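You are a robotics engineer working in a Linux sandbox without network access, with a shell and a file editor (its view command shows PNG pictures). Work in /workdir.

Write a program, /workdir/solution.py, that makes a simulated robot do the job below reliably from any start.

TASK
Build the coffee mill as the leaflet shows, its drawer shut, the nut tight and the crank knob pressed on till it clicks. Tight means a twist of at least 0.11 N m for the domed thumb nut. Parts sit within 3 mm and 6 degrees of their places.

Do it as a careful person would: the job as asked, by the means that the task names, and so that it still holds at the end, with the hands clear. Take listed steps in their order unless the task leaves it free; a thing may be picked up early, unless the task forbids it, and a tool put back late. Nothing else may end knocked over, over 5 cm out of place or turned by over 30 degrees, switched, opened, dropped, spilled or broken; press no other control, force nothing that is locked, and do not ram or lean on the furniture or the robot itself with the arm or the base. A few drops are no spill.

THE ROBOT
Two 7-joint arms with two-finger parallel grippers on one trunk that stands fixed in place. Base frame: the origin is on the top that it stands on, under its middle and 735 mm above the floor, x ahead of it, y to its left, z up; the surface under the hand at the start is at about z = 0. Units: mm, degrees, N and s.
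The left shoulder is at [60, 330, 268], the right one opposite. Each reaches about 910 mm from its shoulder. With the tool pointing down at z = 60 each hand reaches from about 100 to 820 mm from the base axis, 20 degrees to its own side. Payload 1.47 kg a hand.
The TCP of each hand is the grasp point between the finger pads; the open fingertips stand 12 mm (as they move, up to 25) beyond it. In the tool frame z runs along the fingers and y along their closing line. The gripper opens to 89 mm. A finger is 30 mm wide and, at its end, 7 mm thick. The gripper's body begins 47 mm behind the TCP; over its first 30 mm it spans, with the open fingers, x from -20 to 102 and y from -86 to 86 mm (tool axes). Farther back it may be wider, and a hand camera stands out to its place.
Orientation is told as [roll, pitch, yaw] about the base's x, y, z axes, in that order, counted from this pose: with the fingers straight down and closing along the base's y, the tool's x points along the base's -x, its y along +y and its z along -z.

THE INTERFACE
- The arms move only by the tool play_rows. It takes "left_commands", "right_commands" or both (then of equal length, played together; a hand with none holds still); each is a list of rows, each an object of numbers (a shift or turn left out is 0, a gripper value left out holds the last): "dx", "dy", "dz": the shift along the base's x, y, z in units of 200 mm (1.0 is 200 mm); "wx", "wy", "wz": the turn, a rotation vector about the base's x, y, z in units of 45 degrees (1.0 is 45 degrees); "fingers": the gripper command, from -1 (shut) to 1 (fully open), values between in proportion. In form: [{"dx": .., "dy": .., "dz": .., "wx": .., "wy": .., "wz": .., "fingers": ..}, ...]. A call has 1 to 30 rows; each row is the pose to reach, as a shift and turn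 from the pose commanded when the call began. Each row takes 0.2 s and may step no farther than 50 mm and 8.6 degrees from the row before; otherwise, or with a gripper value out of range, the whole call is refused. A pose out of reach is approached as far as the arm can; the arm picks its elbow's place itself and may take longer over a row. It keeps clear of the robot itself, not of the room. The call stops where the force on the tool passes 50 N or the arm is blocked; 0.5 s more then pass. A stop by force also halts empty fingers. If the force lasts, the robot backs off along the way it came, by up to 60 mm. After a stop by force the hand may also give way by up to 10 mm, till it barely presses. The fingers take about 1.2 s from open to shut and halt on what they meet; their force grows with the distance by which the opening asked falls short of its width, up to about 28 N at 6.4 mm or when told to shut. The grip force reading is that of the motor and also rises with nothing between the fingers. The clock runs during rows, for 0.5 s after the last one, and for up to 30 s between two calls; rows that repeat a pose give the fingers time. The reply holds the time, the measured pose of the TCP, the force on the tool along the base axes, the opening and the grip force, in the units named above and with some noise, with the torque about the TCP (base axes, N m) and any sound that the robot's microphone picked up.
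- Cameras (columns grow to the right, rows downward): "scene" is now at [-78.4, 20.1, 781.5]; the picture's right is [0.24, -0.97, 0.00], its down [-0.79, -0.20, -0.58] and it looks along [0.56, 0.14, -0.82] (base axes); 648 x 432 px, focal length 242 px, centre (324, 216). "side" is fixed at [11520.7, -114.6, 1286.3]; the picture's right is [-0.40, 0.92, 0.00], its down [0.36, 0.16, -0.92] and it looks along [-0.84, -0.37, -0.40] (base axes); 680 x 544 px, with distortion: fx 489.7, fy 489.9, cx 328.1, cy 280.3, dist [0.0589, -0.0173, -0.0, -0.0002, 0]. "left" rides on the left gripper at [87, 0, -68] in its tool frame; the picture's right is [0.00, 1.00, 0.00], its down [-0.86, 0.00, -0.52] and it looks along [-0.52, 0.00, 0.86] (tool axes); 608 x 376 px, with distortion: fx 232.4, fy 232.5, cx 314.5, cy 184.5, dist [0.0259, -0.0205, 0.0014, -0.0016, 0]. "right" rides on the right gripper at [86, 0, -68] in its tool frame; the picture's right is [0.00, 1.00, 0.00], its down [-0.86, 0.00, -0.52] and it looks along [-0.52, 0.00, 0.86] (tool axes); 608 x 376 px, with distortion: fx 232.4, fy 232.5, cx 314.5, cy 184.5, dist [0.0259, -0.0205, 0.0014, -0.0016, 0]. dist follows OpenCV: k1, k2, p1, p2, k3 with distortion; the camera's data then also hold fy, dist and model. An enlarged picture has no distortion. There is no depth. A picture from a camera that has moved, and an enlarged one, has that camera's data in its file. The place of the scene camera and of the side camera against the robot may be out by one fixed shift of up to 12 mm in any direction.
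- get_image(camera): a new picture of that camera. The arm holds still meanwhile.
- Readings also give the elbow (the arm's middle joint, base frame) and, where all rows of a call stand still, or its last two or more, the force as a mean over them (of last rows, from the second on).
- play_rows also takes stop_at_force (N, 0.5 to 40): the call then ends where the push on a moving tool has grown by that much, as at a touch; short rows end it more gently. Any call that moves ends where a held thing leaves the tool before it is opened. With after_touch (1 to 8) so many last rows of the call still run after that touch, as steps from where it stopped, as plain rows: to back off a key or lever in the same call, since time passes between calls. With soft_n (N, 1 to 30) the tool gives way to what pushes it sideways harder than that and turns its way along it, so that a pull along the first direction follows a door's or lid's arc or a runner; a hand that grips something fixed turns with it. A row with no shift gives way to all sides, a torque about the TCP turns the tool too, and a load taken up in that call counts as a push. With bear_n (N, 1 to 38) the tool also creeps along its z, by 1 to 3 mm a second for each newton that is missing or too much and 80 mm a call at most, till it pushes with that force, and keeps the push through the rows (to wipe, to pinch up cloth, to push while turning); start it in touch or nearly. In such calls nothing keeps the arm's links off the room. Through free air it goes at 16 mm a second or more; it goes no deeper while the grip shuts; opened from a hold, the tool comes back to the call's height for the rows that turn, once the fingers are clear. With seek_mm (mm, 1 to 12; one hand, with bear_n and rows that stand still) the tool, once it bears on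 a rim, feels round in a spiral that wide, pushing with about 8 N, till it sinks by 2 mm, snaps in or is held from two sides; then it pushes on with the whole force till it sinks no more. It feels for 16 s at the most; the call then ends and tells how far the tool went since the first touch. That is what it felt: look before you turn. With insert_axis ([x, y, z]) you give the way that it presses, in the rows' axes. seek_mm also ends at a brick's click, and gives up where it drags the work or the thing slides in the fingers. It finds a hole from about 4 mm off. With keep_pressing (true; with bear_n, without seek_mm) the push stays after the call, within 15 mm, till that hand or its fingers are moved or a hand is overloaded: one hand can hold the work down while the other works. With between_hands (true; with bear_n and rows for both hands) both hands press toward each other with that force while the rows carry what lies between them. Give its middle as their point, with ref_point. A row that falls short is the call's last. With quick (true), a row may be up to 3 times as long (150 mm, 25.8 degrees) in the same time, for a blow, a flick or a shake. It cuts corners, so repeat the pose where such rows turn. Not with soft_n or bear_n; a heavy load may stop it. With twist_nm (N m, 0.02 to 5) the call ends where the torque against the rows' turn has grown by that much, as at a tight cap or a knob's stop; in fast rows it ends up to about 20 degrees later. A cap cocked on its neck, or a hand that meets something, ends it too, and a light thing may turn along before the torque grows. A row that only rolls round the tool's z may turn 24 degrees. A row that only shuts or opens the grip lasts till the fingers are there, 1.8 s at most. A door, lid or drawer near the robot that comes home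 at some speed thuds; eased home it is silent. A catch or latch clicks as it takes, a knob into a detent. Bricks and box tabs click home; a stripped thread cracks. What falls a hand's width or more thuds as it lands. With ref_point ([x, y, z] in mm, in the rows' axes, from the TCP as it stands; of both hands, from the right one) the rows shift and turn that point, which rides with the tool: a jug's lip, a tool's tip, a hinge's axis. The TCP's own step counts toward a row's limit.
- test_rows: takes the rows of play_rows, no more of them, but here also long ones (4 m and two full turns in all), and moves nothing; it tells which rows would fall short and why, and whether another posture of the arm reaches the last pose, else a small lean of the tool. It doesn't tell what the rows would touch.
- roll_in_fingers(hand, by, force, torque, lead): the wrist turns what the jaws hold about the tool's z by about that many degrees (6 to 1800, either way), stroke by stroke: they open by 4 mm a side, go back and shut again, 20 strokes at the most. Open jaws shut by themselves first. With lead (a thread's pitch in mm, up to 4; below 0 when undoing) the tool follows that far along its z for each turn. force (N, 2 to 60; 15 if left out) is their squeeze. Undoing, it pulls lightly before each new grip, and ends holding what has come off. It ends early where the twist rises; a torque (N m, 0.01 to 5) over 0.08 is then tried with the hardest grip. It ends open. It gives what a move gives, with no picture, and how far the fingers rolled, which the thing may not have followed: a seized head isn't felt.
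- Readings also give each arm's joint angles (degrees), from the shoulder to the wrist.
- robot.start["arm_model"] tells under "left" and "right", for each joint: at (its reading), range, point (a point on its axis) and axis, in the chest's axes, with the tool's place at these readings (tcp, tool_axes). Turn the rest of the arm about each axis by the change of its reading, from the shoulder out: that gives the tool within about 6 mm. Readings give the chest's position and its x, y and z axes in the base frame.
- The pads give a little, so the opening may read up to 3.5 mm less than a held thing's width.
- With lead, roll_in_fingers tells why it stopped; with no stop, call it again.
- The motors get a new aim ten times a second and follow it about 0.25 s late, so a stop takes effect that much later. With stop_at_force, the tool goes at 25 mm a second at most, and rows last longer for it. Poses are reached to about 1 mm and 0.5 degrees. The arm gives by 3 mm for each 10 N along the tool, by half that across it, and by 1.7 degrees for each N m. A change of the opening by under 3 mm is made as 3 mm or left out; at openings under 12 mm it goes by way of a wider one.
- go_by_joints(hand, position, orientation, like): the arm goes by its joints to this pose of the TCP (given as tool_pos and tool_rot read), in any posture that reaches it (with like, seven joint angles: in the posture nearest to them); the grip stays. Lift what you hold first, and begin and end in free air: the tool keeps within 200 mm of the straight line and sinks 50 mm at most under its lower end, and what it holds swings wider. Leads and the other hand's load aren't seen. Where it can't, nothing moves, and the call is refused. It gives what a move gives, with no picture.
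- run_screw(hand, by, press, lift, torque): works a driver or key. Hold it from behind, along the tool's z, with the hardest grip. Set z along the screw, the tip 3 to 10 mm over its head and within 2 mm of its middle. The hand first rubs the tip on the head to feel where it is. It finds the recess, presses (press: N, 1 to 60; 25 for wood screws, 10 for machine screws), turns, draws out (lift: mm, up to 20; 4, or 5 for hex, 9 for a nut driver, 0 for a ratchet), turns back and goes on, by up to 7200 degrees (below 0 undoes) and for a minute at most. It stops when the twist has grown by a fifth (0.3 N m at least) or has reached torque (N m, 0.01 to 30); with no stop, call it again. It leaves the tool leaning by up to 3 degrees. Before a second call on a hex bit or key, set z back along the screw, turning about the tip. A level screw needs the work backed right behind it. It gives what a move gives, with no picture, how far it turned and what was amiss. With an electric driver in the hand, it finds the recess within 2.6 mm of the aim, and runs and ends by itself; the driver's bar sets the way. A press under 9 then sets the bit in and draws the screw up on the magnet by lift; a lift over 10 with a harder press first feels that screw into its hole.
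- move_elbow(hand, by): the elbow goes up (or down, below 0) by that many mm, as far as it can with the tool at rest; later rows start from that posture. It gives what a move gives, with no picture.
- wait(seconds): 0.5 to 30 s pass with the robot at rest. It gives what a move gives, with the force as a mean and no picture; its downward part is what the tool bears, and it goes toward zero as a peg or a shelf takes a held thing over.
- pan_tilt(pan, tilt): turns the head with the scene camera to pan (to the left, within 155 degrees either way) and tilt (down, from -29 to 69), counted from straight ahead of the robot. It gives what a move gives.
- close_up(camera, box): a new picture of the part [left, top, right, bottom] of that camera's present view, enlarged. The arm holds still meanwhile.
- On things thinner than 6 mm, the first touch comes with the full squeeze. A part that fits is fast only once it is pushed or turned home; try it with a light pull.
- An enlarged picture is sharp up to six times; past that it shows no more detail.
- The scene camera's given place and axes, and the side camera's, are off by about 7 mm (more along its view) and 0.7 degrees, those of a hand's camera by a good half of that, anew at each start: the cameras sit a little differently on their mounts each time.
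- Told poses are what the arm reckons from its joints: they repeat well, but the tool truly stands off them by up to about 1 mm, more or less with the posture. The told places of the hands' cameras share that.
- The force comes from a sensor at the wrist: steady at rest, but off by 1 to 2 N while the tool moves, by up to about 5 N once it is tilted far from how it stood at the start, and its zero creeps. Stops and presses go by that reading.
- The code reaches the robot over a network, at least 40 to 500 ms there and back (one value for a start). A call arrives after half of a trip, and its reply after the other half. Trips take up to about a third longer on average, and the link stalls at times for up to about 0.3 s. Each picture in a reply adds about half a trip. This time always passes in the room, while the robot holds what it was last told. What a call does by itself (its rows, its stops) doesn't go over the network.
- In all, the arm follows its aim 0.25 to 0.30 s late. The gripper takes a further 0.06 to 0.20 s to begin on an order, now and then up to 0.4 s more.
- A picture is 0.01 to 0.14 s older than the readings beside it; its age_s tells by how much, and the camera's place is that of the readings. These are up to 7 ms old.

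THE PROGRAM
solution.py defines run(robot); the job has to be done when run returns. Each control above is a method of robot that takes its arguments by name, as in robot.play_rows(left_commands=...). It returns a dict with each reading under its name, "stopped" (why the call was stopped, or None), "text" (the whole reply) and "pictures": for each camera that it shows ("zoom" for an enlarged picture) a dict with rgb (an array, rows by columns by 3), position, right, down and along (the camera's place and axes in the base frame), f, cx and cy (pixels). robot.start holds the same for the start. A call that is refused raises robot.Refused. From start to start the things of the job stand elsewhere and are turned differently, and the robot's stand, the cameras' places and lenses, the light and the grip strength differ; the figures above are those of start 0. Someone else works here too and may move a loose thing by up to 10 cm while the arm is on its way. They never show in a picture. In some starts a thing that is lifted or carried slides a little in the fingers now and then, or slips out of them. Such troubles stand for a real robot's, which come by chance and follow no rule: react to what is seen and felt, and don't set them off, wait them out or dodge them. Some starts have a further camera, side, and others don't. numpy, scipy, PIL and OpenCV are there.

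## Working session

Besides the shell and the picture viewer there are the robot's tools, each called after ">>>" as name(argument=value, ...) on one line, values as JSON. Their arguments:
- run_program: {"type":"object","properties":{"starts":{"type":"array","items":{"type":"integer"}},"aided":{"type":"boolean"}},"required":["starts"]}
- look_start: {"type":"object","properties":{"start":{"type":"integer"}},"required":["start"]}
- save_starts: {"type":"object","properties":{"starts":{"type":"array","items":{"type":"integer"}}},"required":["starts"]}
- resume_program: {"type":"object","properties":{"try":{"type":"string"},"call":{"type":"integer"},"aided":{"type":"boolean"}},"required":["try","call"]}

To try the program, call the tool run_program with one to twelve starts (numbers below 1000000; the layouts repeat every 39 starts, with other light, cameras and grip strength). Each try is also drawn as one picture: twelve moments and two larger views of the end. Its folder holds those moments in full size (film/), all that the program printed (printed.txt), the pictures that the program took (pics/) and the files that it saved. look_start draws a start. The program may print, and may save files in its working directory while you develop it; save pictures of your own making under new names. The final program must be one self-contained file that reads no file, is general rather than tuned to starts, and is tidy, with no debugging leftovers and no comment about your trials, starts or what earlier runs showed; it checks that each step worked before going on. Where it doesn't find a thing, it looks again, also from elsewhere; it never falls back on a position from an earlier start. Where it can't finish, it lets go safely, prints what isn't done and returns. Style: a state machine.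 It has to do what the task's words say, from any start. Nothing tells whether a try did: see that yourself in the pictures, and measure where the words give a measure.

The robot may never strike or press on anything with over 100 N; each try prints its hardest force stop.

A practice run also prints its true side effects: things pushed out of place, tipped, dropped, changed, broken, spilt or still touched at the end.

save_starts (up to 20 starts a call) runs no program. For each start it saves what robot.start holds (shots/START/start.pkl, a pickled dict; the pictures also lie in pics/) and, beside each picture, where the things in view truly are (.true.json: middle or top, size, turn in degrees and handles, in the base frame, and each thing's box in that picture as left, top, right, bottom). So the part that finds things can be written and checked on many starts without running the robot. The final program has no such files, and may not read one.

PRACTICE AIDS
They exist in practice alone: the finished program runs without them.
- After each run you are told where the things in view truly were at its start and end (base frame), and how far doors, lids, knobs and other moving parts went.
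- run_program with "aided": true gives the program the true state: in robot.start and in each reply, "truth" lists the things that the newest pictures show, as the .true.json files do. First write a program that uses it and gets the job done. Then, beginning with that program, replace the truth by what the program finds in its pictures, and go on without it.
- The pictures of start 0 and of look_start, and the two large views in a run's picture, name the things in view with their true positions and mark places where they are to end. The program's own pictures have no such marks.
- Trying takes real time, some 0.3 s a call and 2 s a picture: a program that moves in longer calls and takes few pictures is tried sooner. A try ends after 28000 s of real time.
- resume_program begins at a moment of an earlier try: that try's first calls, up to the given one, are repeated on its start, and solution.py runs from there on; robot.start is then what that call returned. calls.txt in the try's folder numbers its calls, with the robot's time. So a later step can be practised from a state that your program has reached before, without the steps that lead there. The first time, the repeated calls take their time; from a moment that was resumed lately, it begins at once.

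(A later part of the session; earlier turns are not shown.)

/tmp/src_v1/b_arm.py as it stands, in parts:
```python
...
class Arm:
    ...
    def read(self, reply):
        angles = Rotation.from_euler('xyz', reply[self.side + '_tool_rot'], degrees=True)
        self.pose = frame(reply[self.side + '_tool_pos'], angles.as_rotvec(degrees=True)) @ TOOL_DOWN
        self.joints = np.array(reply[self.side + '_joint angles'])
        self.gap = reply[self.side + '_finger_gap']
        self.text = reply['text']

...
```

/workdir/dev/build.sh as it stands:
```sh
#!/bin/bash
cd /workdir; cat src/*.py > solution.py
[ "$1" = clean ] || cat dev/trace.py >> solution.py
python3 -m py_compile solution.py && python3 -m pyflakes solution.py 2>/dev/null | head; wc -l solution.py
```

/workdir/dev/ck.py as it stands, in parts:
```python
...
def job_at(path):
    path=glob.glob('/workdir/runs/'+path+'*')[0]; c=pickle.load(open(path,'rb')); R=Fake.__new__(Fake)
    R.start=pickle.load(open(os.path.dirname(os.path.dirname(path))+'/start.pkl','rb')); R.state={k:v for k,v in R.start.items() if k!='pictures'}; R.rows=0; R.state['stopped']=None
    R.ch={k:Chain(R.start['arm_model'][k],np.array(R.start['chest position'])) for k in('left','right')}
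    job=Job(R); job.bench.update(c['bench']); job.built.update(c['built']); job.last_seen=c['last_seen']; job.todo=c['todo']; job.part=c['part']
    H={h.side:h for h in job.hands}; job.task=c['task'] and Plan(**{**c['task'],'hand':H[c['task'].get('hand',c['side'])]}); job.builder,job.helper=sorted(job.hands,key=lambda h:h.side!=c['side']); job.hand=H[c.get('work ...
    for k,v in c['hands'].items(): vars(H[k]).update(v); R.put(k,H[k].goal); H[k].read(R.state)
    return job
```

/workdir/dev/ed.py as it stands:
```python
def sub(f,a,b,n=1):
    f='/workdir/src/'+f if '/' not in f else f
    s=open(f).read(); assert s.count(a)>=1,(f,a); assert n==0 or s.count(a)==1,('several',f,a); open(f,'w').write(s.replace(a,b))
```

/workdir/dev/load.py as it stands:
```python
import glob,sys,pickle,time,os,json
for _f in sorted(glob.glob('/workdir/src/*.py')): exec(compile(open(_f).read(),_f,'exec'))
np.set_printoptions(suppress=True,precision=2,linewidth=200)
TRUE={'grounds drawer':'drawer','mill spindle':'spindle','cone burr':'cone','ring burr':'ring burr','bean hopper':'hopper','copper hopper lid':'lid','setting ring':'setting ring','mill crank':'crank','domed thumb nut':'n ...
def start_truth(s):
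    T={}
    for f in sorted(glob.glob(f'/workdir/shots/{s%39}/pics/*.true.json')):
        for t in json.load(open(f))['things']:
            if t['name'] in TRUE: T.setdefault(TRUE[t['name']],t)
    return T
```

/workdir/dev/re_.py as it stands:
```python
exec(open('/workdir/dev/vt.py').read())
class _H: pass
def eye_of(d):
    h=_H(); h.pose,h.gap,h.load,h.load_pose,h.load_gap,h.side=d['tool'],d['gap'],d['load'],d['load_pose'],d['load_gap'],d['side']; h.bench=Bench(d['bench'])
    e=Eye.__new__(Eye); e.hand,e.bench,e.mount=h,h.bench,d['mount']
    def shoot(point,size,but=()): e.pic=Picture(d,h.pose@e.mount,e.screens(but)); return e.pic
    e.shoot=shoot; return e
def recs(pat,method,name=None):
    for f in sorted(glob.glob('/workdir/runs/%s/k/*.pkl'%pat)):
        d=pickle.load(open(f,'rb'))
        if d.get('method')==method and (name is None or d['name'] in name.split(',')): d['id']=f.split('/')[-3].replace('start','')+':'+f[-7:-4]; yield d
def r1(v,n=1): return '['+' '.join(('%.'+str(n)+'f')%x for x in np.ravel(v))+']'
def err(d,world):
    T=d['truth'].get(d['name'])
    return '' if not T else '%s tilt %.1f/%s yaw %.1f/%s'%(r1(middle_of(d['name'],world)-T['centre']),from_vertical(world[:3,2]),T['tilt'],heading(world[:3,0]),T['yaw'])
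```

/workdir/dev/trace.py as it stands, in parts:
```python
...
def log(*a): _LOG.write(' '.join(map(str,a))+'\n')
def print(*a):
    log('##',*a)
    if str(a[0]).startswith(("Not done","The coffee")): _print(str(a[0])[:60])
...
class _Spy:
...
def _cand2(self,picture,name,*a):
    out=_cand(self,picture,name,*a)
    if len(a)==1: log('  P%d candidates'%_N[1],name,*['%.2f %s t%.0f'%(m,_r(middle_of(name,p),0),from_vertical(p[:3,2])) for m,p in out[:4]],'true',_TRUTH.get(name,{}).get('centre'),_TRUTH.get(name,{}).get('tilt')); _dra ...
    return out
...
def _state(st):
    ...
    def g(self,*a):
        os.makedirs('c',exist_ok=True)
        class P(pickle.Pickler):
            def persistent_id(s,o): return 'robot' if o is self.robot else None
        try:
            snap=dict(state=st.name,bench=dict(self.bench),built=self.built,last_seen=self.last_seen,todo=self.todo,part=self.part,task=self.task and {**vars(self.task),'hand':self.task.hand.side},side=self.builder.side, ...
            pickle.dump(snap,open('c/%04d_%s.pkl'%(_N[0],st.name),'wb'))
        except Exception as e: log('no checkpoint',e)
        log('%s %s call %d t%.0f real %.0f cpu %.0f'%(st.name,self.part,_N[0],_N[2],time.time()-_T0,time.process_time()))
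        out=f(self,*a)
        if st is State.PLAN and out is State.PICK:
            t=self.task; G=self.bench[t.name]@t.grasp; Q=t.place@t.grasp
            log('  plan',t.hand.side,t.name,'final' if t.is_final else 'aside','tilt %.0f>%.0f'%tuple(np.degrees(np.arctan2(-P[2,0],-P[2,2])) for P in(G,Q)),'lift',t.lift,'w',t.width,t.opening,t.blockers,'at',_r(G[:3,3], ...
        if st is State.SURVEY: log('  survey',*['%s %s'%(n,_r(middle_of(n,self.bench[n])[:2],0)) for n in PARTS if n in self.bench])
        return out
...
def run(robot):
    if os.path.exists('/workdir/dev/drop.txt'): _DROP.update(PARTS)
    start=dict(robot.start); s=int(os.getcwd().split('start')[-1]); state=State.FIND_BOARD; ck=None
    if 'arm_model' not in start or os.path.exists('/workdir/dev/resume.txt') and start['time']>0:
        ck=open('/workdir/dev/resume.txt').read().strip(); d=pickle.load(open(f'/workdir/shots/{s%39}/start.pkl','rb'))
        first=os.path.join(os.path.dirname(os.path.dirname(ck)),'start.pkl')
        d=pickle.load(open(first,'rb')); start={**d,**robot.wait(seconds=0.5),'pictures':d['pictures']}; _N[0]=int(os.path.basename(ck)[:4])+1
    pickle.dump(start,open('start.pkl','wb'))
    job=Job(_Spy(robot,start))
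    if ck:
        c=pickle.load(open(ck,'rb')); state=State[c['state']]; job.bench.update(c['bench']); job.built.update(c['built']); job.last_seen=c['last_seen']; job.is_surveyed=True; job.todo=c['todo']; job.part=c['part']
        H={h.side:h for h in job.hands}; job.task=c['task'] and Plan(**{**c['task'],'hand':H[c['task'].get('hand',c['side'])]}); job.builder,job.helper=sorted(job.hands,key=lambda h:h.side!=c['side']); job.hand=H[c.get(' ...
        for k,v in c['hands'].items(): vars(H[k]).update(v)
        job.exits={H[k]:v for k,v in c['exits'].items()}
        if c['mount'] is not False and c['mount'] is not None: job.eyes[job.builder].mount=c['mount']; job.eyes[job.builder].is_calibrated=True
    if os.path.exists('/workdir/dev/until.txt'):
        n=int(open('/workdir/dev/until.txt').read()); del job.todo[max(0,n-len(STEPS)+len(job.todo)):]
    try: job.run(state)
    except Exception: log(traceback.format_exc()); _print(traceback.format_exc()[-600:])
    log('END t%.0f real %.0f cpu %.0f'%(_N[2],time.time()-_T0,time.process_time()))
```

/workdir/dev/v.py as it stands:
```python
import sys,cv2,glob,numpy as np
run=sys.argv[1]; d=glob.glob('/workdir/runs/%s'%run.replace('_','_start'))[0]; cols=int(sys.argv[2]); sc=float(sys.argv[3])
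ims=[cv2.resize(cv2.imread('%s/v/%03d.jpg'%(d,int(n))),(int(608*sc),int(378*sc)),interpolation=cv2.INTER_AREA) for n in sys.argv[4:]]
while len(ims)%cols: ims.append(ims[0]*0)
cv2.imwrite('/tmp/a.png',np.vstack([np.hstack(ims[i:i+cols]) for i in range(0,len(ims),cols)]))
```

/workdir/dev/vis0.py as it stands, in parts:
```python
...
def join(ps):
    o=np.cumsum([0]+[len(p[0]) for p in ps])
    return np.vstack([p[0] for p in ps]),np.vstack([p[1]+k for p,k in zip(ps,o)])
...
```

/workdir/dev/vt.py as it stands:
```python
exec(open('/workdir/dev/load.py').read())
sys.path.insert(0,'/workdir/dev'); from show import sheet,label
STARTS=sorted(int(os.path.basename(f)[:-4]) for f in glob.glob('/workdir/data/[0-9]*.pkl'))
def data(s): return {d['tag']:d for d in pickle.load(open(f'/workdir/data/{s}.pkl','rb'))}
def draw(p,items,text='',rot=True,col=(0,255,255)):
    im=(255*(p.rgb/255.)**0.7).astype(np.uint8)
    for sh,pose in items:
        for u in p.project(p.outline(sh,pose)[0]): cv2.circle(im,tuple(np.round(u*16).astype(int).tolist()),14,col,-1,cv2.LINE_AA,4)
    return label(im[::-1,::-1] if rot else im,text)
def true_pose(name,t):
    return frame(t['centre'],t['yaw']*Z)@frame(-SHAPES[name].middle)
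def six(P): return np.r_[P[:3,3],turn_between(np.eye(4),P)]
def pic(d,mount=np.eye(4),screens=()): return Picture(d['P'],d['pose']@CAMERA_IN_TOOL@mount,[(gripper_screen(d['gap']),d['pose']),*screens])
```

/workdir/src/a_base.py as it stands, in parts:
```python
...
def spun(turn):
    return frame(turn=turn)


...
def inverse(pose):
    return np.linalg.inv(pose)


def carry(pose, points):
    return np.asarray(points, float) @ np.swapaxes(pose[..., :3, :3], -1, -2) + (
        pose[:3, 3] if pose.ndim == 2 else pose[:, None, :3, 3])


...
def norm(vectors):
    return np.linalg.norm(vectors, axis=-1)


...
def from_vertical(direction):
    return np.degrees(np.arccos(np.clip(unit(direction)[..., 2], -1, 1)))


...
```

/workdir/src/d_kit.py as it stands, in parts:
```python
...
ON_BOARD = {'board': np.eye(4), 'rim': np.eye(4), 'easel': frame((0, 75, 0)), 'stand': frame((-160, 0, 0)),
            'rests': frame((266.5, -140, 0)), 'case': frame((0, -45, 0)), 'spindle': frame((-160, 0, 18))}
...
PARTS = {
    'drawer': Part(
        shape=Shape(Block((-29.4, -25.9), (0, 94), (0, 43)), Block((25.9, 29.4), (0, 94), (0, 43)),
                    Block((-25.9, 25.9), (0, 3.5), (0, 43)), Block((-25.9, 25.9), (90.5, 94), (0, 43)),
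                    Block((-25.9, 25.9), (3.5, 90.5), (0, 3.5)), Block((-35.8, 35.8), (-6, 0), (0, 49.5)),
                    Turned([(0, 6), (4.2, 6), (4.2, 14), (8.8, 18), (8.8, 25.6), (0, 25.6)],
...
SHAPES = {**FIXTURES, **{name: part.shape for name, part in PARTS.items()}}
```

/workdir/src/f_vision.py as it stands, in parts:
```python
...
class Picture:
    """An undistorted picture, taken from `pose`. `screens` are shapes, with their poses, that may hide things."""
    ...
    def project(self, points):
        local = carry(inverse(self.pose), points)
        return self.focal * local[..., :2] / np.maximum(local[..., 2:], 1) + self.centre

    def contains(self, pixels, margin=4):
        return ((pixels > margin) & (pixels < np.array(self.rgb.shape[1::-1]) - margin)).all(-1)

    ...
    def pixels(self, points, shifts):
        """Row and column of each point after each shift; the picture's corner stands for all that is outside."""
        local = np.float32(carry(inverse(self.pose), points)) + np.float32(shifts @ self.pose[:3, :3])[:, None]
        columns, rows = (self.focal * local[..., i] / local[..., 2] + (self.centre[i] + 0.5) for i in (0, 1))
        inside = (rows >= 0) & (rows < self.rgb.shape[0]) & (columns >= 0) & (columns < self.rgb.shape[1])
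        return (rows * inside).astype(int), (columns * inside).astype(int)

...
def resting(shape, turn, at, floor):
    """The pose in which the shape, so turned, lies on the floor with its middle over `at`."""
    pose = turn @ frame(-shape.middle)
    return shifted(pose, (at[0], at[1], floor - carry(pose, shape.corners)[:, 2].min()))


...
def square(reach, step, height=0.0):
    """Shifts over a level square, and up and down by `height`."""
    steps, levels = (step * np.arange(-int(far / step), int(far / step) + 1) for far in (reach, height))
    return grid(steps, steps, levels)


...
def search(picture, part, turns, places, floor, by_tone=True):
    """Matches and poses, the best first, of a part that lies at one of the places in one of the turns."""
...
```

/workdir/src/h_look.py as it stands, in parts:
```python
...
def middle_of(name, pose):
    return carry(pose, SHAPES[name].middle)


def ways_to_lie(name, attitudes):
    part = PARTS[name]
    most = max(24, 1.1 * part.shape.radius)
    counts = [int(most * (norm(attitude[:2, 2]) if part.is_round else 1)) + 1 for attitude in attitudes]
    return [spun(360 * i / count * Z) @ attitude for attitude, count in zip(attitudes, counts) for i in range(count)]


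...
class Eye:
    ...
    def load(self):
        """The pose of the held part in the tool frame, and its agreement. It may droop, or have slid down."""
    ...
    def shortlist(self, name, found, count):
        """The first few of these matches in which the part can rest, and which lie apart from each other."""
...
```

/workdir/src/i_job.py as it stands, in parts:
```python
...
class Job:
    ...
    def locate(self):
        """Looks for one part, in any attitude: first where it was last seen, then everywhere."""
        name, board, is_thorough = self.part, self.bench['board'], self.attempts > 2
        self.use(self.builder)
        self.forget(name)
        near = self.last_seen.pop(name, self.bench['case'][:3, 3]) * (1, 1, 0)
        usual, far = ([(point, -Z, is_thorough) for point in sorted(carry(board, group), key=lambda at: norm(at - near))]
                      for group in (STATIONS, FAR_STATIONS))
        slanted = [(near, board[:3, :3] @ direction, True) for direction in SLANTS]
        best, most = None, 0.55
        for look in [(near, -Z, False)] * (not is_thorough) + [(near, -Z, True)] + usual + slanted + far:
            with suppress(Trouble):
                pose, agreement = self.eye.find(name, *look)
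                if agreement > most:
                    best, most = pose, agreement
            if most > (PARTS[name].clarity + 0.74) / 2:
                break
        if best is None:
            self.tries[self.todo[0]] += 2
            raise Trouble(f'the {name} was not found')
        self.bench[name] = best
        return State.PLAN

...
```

```bash
cd /workdir && python3 - <<'E'
exec(open('/workdir/dev/ed.py').read())
sub('f_vision.py',"local[..., 2] + (self.centre[i] + 0.5) for","local[..., 2] + float(self.centre[i] + 0.5) for")
sub('i_job.py','''        usual, far = ([(point, -Z, is_thorough) for point in sorted(carry(board, group), key=lambda at: norm(at - near))]
''','''        usual, far = ([(at, -Z, is_thorough) for at in sorted(carry(board, group), key=lambda at: norm(at - near))]
''')
E
awk 'length>120{print FILENAME": "FNR}' src/*.py; head -3 runs/044_start418/calls.txt; sed -n '108,135p' runs/044_start418/calls.txt | tr '\n' ';'; echo; sed -n '118,150p' runs/044_start412/calls.txt | tr '\n' ';'; echo; ls runs/045_start418/c | head -40 | tr '\n' ' '; cat runs/044_start418/pics/164_zoom.json | head -c 600
```

```text
1 1.6 s play_rows
2 5.2 s go_by_joints
3 6.0 s play_rows
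108 204.4 s go_by_joints;109 205.3 s play_rows;110 208.8 s play_rows;111 212.0 s play_rows;112 214.9 s play_rows;113 215.8 s play_rows;114 217.2 s play_rows;115 218.5 s play_rows;116 219.9 s go_by_joints;117 221.0 s wait;118 221.2 s close_up;119 223.1 s wait;120 223.2 s close_up;121 247.7 s play_rows;122 250.3 s go_by_joints;123 251.2 s play_rows;124 252.3 s wait;125 252.5 s close_up;126 254.0 s play_rows;127 257.5 s play_rows;128 259.1 s play_rows;129 260.6 s play_rows;130 262.7 s play_rows;131 264.9 s go_by_joints;132 267.6 s wait;133 269.0 s play_rows;134 270.8 s go_by_joints;135 272.0 s wait;
118 238.7 s play_rows;119 240.1 s play_rows;120 242.1 s play_rows;121 245.1 s go_by_joints;122 246.3 s go_by_joints;123 247.4 s wait;124 247.5 s close_up;125 250.8 s wait;126 250.9 s close_up;127 252.6 s play_rows;128 254.8 s play_rows;129 256.4 s play_rows;130 259.4 s play_rows;131 260.6 s play_rows;132 261.8 s play_rows;133 263.2 s play_rows;134 265.0 s go_by_joints;135 266.0 s play_rows;136 267.1 s wait;137 267.1 s close_up;138 268.9 s wait;139 269.0 s close_up;140 275.0 s play_rows;141 277.7 s go_by_joints;142 278.8 s wait;143 278.8 s close_up;144 282.0 s go_by_joints;145 283.0 s wait;146 283.1 s close_up;147 287.3 s wait;148 287.4 s close_up;149 289.2 s wait;150 289.3 s close_up;
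0000_FIND_BOARD.pkl 0006_FIND_CASE.pkl 0012_SURVEY.pkl 0021_CHOOSE.pkl 0021_PICK.pkl 0021_PLAN.pkl 0030_ALIGN.pkl 0038_INSERT.pkl 0043_CHECK.pkl 0049_CHOOSE.pkl 0049_SHUT.pkl 0062_SHUT.pkl 0075_SHUT.pkl 0088_SHUT.pkl 0101_SHUT.pkl 0114_SHUT.pkl 0128_SHUT.pkl 0133_CHOOSE.pkl 0133_PICK.pkl 0133_PLAN.pkl 0143_ALIGN.pkl 0151_INSERT.pkl 0156_CHECK.pkl 0163_CHOOSE.pkl 0163_PICK.pkl 0163_PLAN.pkl 0172_RECOVER.pkl 0174_CHOOSE.pkl 0174_LOCATE.pkl 0174_PLAN.pkl 0194_PICK.pkl 0194_PLAN.pkl 0203_ALIGN.pkl 0213_INSERT.pkl 0219_CHECK.pkl 0225_CHOOSE.pkl 0225_PICK.pkl 0225_PLAN.pkl 0235_ALIGN.pkl 0242_INSERT.pkl {"position": [442.4, -135.2, 419.7], "right": [0.4986, -0.8668, 0.0019], "down": [-0.8506, -0.4889, 0.1934], "along": [-0.1666, -0.098, -0.9811], "f": 332.7, "cx": 302.1, "cy": 268.9, "age_s": 0.088}
```

```bash
cd /workdir && python3 - <<'E'
exec(open('/workdir/dev/ed.py').read())
sub('/workdir/dev/trace.py',"ck=open('/workdir/dev/resume.txt').read().strip(); d=pickle.load(open(f'/workdir/shots/{s%39}/start.pkl','rb'))","ck=[l for l in open('/workdir/dev/resume.txt').read().split() if f'start{s}/' in l][0]")
sub('/workdir/dev/trace.py',"    if len(a)==1: log(","    if len(a)==1 or len(a[0])>1: log(")
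exec(open('/workdir/dev/load.py').read())
out=[]
for src,dst,part,near in (('045_start418/c/0133_PICK','0133_X','spindle',(442,-135,130)),('045_start412/c/0128_PICK','0139_X','cone',(809,63,22)),('045_start421/c/0034_LOCATE','0034_X','drawer',None)):
    f='/workdir/runs/'+src+'.pkl'; c=pickle.load(open(f,'rb')); c.update(state='LOCATE',part=part,hands={},exits={})
    if near: c['bench'].pop(part); c['last_seen'][part]=np.array(near,float)
    else: B=c['bench']['case']@inverse(ON_BOARD['case']); c['bench'].update({a:B@v for a,v in ON_BOARD.items()})
    if '412' in src: c['bench']['knob']=resting(SHAPES['knob'],spun(-62*Z)@PARTS['knob'].attitudes[0],(577,310),9)
    g=os.path.dirname(f)+'/'+dst+'.pkl'; pickle.dump(c,open(g,'wb')); out.append(g); print(c['todo'][0])
open('/workdir/dev/resume.txt','w').write('\n'.join(out))
E
echo 4 > dev/until.txt; dev/build.sh
```

```text
set in the spindle
put on the cone burr
put in the drawer
2234 solution.py
```

>>> resume_program(try="044_start418", call=133, aided=true)

```text
start 418: the program ran to its end; ended at 1810 s after 573 calls; force stops 0; side effects: none; picture: runs/046_start418/film.png
truly, at the start (base frame, mm): grounds drawer middle [430.0, -315.0, 34.0], turned -108.0 degrees; mill spindle middle [385.0, -108.0, 73.0], turned 0.0 degrees; cone burr middle [208.0, -82.0, 22.0], turned -88.0 degrees; ring burr middle [261.0, -177.0, 24.0], turned 0.0 degrees; bean hopper middle [715.0, -108.0, 31.0], turned 0.0 degrees; copper hopper lid middle [840.0, -125.0, 21.0], turned 121.0 degrees; setting ring middle [741.0, -305.0, 13.0], turned -37.0 degrees; mill crank middle [615.0, -359.0, 22.0], turned 26.0 degrees; domed thumb nut middle [609.0, -254.0, 19.0], turned 17.0 degrees; wooden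 crank knob middle [647.0, -262.0, 21.0], turned 87.0 degrees; coffee mill leaflet middle [545.0, 63.0, 142.0], turned 0.0 degrees; inlaid mill case middle [545.0, -152.0, 58.0], turned 0.0 degrees; coffee mill board middle [545.0, -108.0, 14.0], turned 0.0 degrees
truly, at the end (base frame, mm): grounds drawer middle [545.0, -171.0, 44.0], turned 0.0 degrees; mill spindle middle [475.0, -123.0, 71.0], turned -18.0 degrees; cone burr middle [208.0, -82.0, 22.0], turned -88.0 degrees; ring burr middle [261.0, -177.0, 24.0], turned 0.0 degrees; bean hopper middle [715.0, -108.0, 31.0], turned 0.0 degrees; copper hopper lid middle [840.0, -125.0, 21.0], turned 121.0 degrees; setting ring middle [741.0, -305.0, 13.0], turned -37.0 degrees; mill crank middle [615.0, -359.0, 22.0], turned 26.0 degrees; domed thumb nut middle [609.0, -254.0, 19.0], turned 17.0 degrees; wooden crank knob middle [647.0, -262.0, 21.0], turned 87.0 degrees
Not done: set in the spindle; put on the cone burr
```

```bash
cd /workdir && grep -v "^    [0-9]" runs/046_start418/log.txt | grep -E "candidates|^[A-Z#]|plan|loose.*err \[-?[0-9]\.[0-9] -?[0-9]\.[0-9] " | cut -c1-190 | head -48
```

```text
LOCATE spindle call 134 t0 real 262 cpu 1
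  P1 candidates spindle 0.32 [470 -120 72] t0 0.32 [413 -384 17] t94 0.32 [404 -384 17] t94 0.31 [347 -399 8] t94 true [475.0, -123.0, 71.0] 8
  P2 candidates spindle 0.34 [470 -120 72] t0 0.31 [347 -399 8] t94 0.31 [410 -384 17] t94 0.31 [380 -384 17] t94 true [475.0, -123.0, 71.0] 8
  P2 candidates spindle 0.35 [476 -132 70] t15 0.34 [395 -99 70] t165 0.32 [449 -390 20] t90 true [475.0, -123.0, 71.0] 8
  P3 candidates spindle 0.36 [626 -138 17] t94 0.36 [434 -393 8] t94 0.35 [626 -144 17] t94 0.35 [626 -132 17] t94 true [475.0, -123.0, 71.0] 8
  P4 candidates spindle 0.39 [-22 -9 8] t94 0.39 [-25 27 8] t94 0.39 [-31 -9 8] t94 0.36 [242 -390 17] t94 true [475.0, -123.0, 71.0] 8
  P5 candidates spindle 0.38 [683 -393 8] t94 0.37 [692 -390 17] t94 0.36 [713 -402 8] t94 0.35 [737 -387 17] t94 true [475.0, -123.0, 71.0] 8
  P6 candidates spindle 0.50 [71 276 8] t94 0.46 [485 -63 17] t94 0.45 [101 288 8] t94 0.45 [482 -72 17] t94 true [475.0, -123.0, 71.0] 8
  P6 candidates spindle 0.52 [479 -90 32] t75 0.48 [479 -90 28] t105 0.47 [485 -66 20] t90 true [475.0, -123.0, 71.0] 8
  P19 candidates spindle 0.57 [1103 -474 8] t94 0.46 [1031 -438 8] t94 0.44 [815 -489 62] t0 0.43 [863 -390 17] t94 true [475.0, -123.0, 71.0] 8
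  P19 candidates spindle 0.61 [788 -384 44] t60 0.57 [770 -384 44] t60 0.57 [788 -384 42] t120 true [475.0, -123.0, 71.0] 8
  P29 candidates spindle 0.41 [107 -357 8] t94 0.40 [-55 69 8] t94 0.40 [122 -330 8] t94 0.39 [254 -75 17] t94 true [475.0, -123.0, 71.0] 8
  P29 candidates spindle 0.51 [158 -309 32] t75 0.51 [182 -336 55] t135 0.51 [173 -321 44] t60 true [475.0, -123.0, 71.0] 8
  P35 candidates spindle 0.51 [-46 -12 8] t94 0.50 [-31 -15 8] t94 0.50 [-34 -24 8] t94 0.40 [161 -117 17] t94 true [475.0, -123.0, 71.0] 8
  P39 candidates spindle 0.42 [407 -396 8] t94 0.42 [317 -396 8] t94 0.42 [491 -75 17] t94 0.41 [329 -399 8] t94 true [475.0, -123.0, 71.0] 8
  P45 candidates spindle 0.47 [815 -396 8] t94 0.45 [734 -384 17] t94 0.44 [821 -396 8] t94 0.44 [809 -387 17] t94 true [475.0, -123.0, 71.0] 8
  P50 candidates spindle 0.49 [113 -306 62] t0 0.44 [77 -384 62] t0 0.43 [44 -396 8] t94 0.42 [161 -246 17] t94 true [475.0, -123.0, 71.0] 8
  P55 candidates spindle 0.34 [758 -399 8] t94 0.33 [929 -54 17] t94 0.32 [764 -390 17] t94 0.32 [770 -396 8] t94 true [475.0, -123.0, 71.0] 8
  P56 candidates spindle 0.51 [869 -396 8] t94 0.50 [866 -396 8] t94 0.50 [785 -396 8] t94 0.48 [866 -384 17] t94 true [475.0, -123.0, 71.0] 8
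## LOCATE: the spindle was not found
RECOVER spindle call 271 t587 real 768 cpu 206
CHOOSE spindle call 271 t587 real 768 cpu 206
PLAN spindle call 271 t587 real 768 cpu 206
LOCATE spindle call 271 t587 real 768 cpu 206
  P61 candidates spindle 0.34 [626 -138 17] t94 0.34 [755 -399 8] t94 0.33 [464 -399 8] t94 0.33 [740 -399 8] t94 true [475.0, -123.0, 71.0] 8
  P61 candidates spindle 0.37 [476 -120 70] t165 0.35 [401 -387 28] t105 0.34 [470 -123 70] t15 true [475.0, -123.0, 71.0] 8
  P62 candidates spindle 0.38 [461 -393 8] t94 0.36 [452 -390 17] t94 0.35 [533 -402 8] t94 0.35 [470 -144 17] t94 true [475.0, -123.0, 71.0] 8
  P62 candidates spindle 0.44 [476 -114 64] t150 0.41 [473 -129 70] t15 0.38 [479 -108 70] t15 true [475.0, -123.0, 71.0] 8
  P64 loose spindle 0.34 [469.3 -121.4 24.5] y-45.1 t15.2  | err [3.2 -6.8 -1.6] true y-18.0 t8 1.1s
  P65 candidates spindle 0.40 [689 -393 8] t94 0.38 [689 -390 17] t94 0.37 [731 -387 17] t94 0.36 [737 -402 8] t94 true [475.0, -123.0, 71.0] 8
  P65 candidates spindle 0.40 [779 -390 20] t90 0.39 [728 -390 20] t90 0.39 [692 -387 28] t105 true [475.0, -123.0, 71.0] 8
  P66 candidates spindle 0.37 [-22 -9 8] t94 0.37 [-34 -12 8] t94 0.35 [-55 -9 8] t94 0.34 [245 -387 17] t94 true [475.0, -123.0, 71.0] 8
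  P66 candidates spindle 0.36 [164 -303 20] t90 0.35 [164 -189 20] t90 0.35 [167 -276 32] t75 true [475.0, -123.0, 71.0] 8
  P67 candidates spindle 0.46 [74 276 8] t94 0.43 [101 288 8] t94 0.43 [104 288 8] t94 0.36 [938 168 17] t94 true [475.0, -123.0, 71.0] 8
  P67 candidates spindle 0.41 [158 147 32] t75 0.41 [176 147 32] t75 0.40 [902 156 32] t75 true [475.0, -123.0, 71.0] 8
  P73 candidates spindle 0.49 [881 -456 62] t0 0.47 [1076 -540 8] t94 0.46 [1034 -555 8] t94 0.33 [404 -381 17] t94 true [475.0, -123.0, 71.0] 8
  P73 candidates spindle 0.48 [923 -366 56] t45 0.48 [914 -366 56] t45 0.48 [902 -363 64] t150 true [475.0, -123.0, 71.0] 8
  P80 candidates spindle 0.45 [122 -333 8] t94 0.43 [116 -348 8] t94 0.42 [104 -357 8] t94 0.41 [290 6 17] t94 true [475.0, -123.0, 71.0] 8
  P80 candidates spindle 0.52 [200 -327 56] t45 0.49 [158 -321 32] t75 0.48 [176 -336 55] t135 true [475.0, -123.0, 71.0] 8
  P88 candidates spindle 0.48 [761 -384 17] t94 0.48 [809 -384 17] t94 0.47 [812 -396 8] t94 0.46 [821 -396 8] t94 true [475.0, -123.0, 71.0] 8
  P88 candidates spindle 0.56 [785 -387 55] t135 0.52 [773 -387 64] t150 0.50 [764 -387 55] t135 true [475.0, -123.0, 71.0] 8
  P96 candidates spindle 0.46 [410 -396 8] t94 0.44 [431 -384 17] t94 0.44 [284 -384 17] t94 0.43 [377 -396 8] t94 true [475.0, -123.0, 71.0] 8
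  P96 candidates spindle 0.52 [482 -102 42] t120 0.49 [473 -132 70] t15 0.48 [479 -108 44] t60 true [475.0, -123.0, 71.0] 8
  P102 loose spindle 0.41 [471.2 -118.3 22.7] y-89.0 t15.7  | err [-3.7 -7.8 -3.5] true y-18.0 t8 1.2s
  P104 candidates spindle 0.33 [758 -399 8] t94 0.31 [767 -399 8] t94 0.31 [929 -72 17] t94 0.30 [929 -39 17] t94 true [475.0, -123.0, 71.0] 8
  P104 candidates spindle 0.35 [914 66 56] t45 0.35 [923 63 32] t75 0.34 [923 18 32] t75 true [475.0, -123.0, 71.0] 8
  P105 candidates spindle 0.50 [-46 -12 8] t94 0.48 [-31 -18 8] t94 0.48 [-43 -12 8] t94 0.43 [161 -54 17] t94 true [475.0, -123.0, 71.0] 8
  P105 candidates spindle 0.46 [161 33 28] t105 0.45 [161 -84 28] t105 0.44 [161 -159 28] t105 true [475.0, -123.0, 71.0] 8
```

```bash
cd /workdir && python3 dev/v.py 046_418 3 0.8 6 19 29 67 73 80 96 102 64
```

```text
(no output)
```

View /tmp/a.png

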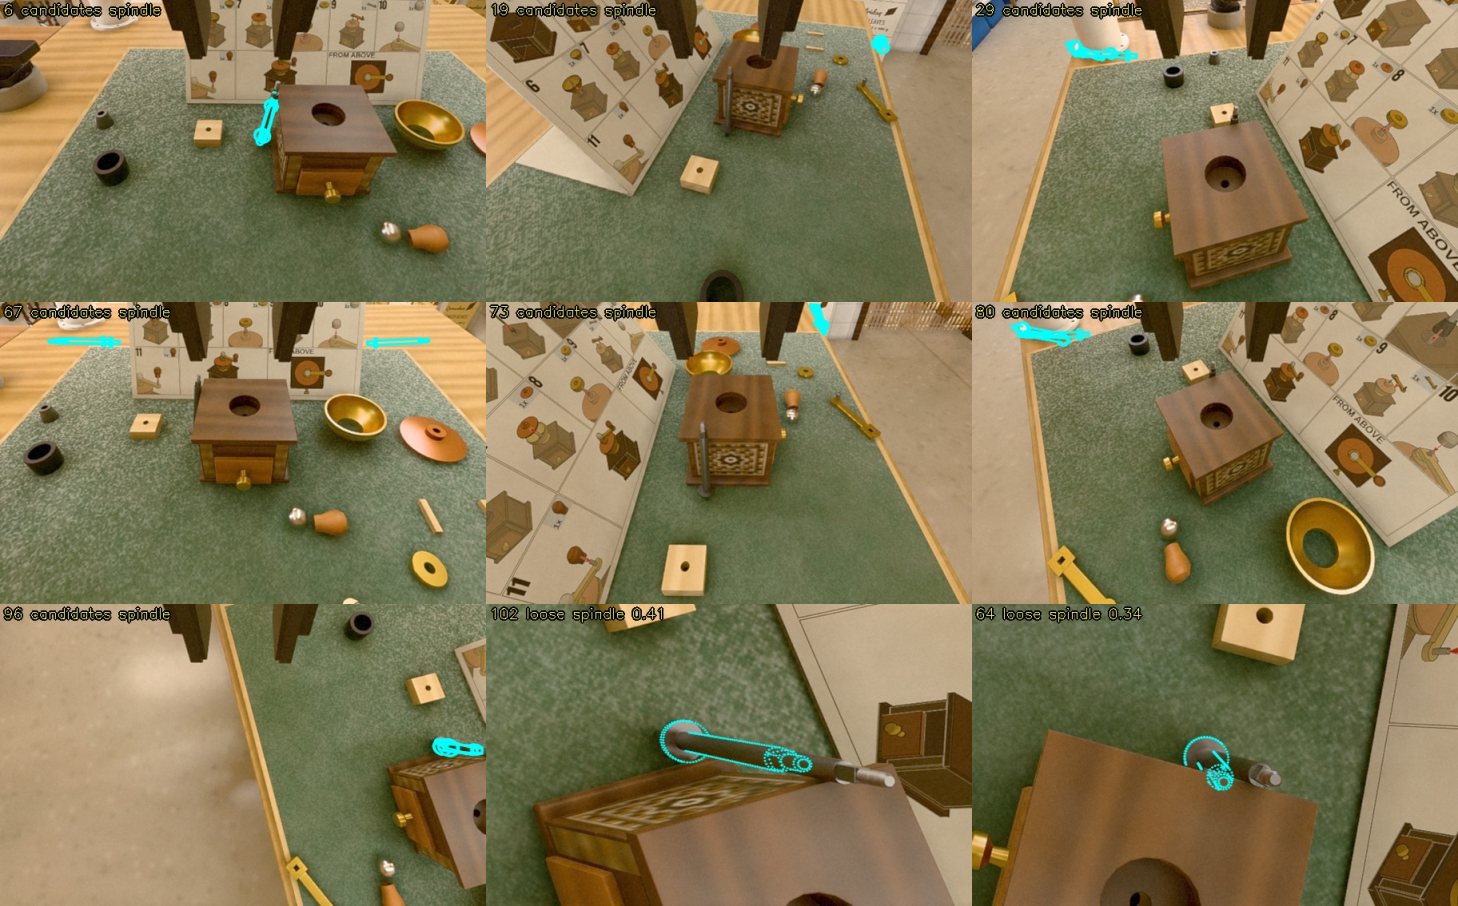

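```bash
cd /workdir && cat > /tmp/t.py <<'E'
exec(open('/workdir/dev/re_.py').read())
n='spindle'; part=PARTS[n]; c=np.array([475,-123,71.]); cov=Picture.covered
for k,pt in [(2,(442,-135)),(6,(442,-135)),(19,(442,-135)),(62,(545,-228)),(67,(545,-153)),(73,(545,-153)),(96,(415,-408))][int(sys.argv[1])::2]:
    d=pickle.load(open('/workdir/runs/046_start418/k/%03d.pkl'%k,'rb')); e=eye_of(d); p=e.shoot(0,0)
    for mode in ('cover','free'):
        Picture.covered=cov if mode=='cover' else (lambda s,h: cov(s,290))
        t=time.time(); places=(square(150,3)+(*(pt if k!=96 else (442,-235)),0)); places=places[p.contains(p.project(places))][:,:2]
        f=e.shortlist(n,search(p,part,ways_to_lie(n,part.leanings),places,9.),4)
        print(k,mode,*['%.2f d%.0f t%.0f'%(m,norm(middle_of(n,P)-c),from_vertical(P[:3,2])) for m,P in f],'%.0fs'%(time.time()-t),sep=' | ',flush=True)
E
export OMP_NUM_THREADS=1 OPENBLAS_NUM_THREADS=1; (python3 /tmp/t.py 0 > /tmp/o0 2>&1 &  python3 /tmp/t.py 1 > /tmp/o1 2>&1; wait); cat /tmp/o0 /tmp/o1 | sort -n
```

```text
2 | cover | 0.40 d12 t8 | 0.34 d84 t165 | 0.33 d72 t8 | 0.33 d9 t172 | 8s
2 | free | 0.67 d91 t15 | 0.67 d166 t30 | 0.56 d203 t112 | 0.56 d125 t15 | 15s
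6 | cover | 0.51 d51 t75 | 0.49 d43 t112 | 0.48 d58 t105 | 0.47 d77 t90 | 9s
6 | free | 0.69 d89 t45 | 0.69 d88 t38 | 0.66 d106 t97 | 0.66 d80 t45 | 18s
19 | cover | 0.33 d43 t45 | 0.30 d111 t45 | 0.27 d110 t127 | 0.27 d102 t30 | 8s
19 | free | 0.81 d162 t53 | 0.65 d166 t127 | 0.62 d123 t30 | 0.62 d122 t53 | 19s
62 | cover | 0.50 d1 t8 | 0.46 d11 t150 | 0.40 d19 t23 | 0.38 d12 t165 | 10s
62 | free | 0.73 d179 t15 | 0.70 d80 t30 | 0.66 d68 t23 | 0.61 d260 t83 | 13s
67 | cover | 0.33 d76 t45 | 0.32 d88 t90 | 0.30 d54 t83 | 0.29 d77 t127 | 9s
67 | free | 0.70 d77 t53 | 0.70 d84 t45 | 0.69 d74 t45 | 0.64 d115 t83 | 18s
73 | cover | 0.30 d33 t30 | 0.30 d155 t45 | 0.30 d220 t90 | 0.29 d162 t165 | 8s
73 | free | 0.78 d155 t45 | 0.69 d269 t127 | 0.64 d221 t135 | 0.62 d159 t135 | 15s
96 | cover | 0.52 d43 t112 | 0.49 d40 t68 | 0.48 d21 t53 | 0.47 d283 t83 | 9s
96 | free | 0.74 d267 t112 | 0.69 d265 t68 | 0.68 d267 t97 | 0.67 d276 t83 | 14s
```

```bash
cd /workdir && ls && ls dev && wc -l src/*.py && cat dev/until.txt dev/resume.txt
```

```text
__pycache__
data
dev
pics
runs
shots
solution.py
src
start0
tools_truth.py
__pycache__
build.sh
c2.py
c3.py
ck.py
collect.py
dry.py
e014.py
e018.py
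e020.py
e021.py
e022.py
e023.py
ed.py
exp.py
exp_cone.py
exp_nut.py
exp_rim.py
fake.py
lib.py
load.py
meas1.py
meas2.py
meas3.py
meas4.py
mont.py
p.sh
par.pkl
par2.pkl
re_.py
refine.py
resume.txt
s.sh
show.py
st.py
surv.py
t1.py
t10.py
t11.py
t12.py
t13.py
t14.py
t15.py
t2.py
t3.py
t4.py
t5.py
t6.py
t7.py
t8.py
t9.py
trace.py
until.txt
v.py
vis0.py
vt.py
   114 src/a_base.py
   173 src/b_arm.py
   140 src/c_shapes.py
   187 src/d_kit.py
   168 src/e_plan.py
   297 src/f_vision.py
   195 src/g_grasp.py
   251 src/h_look.py
   600 src/i_job.py
  2125 total
4
/workdir/runs/045_start418/c/0133_X.pkl
/workdir/runs/045_start412/c/0139_X.pkl
/workdir/runs/045_start421/c/0034_X.pkl
```

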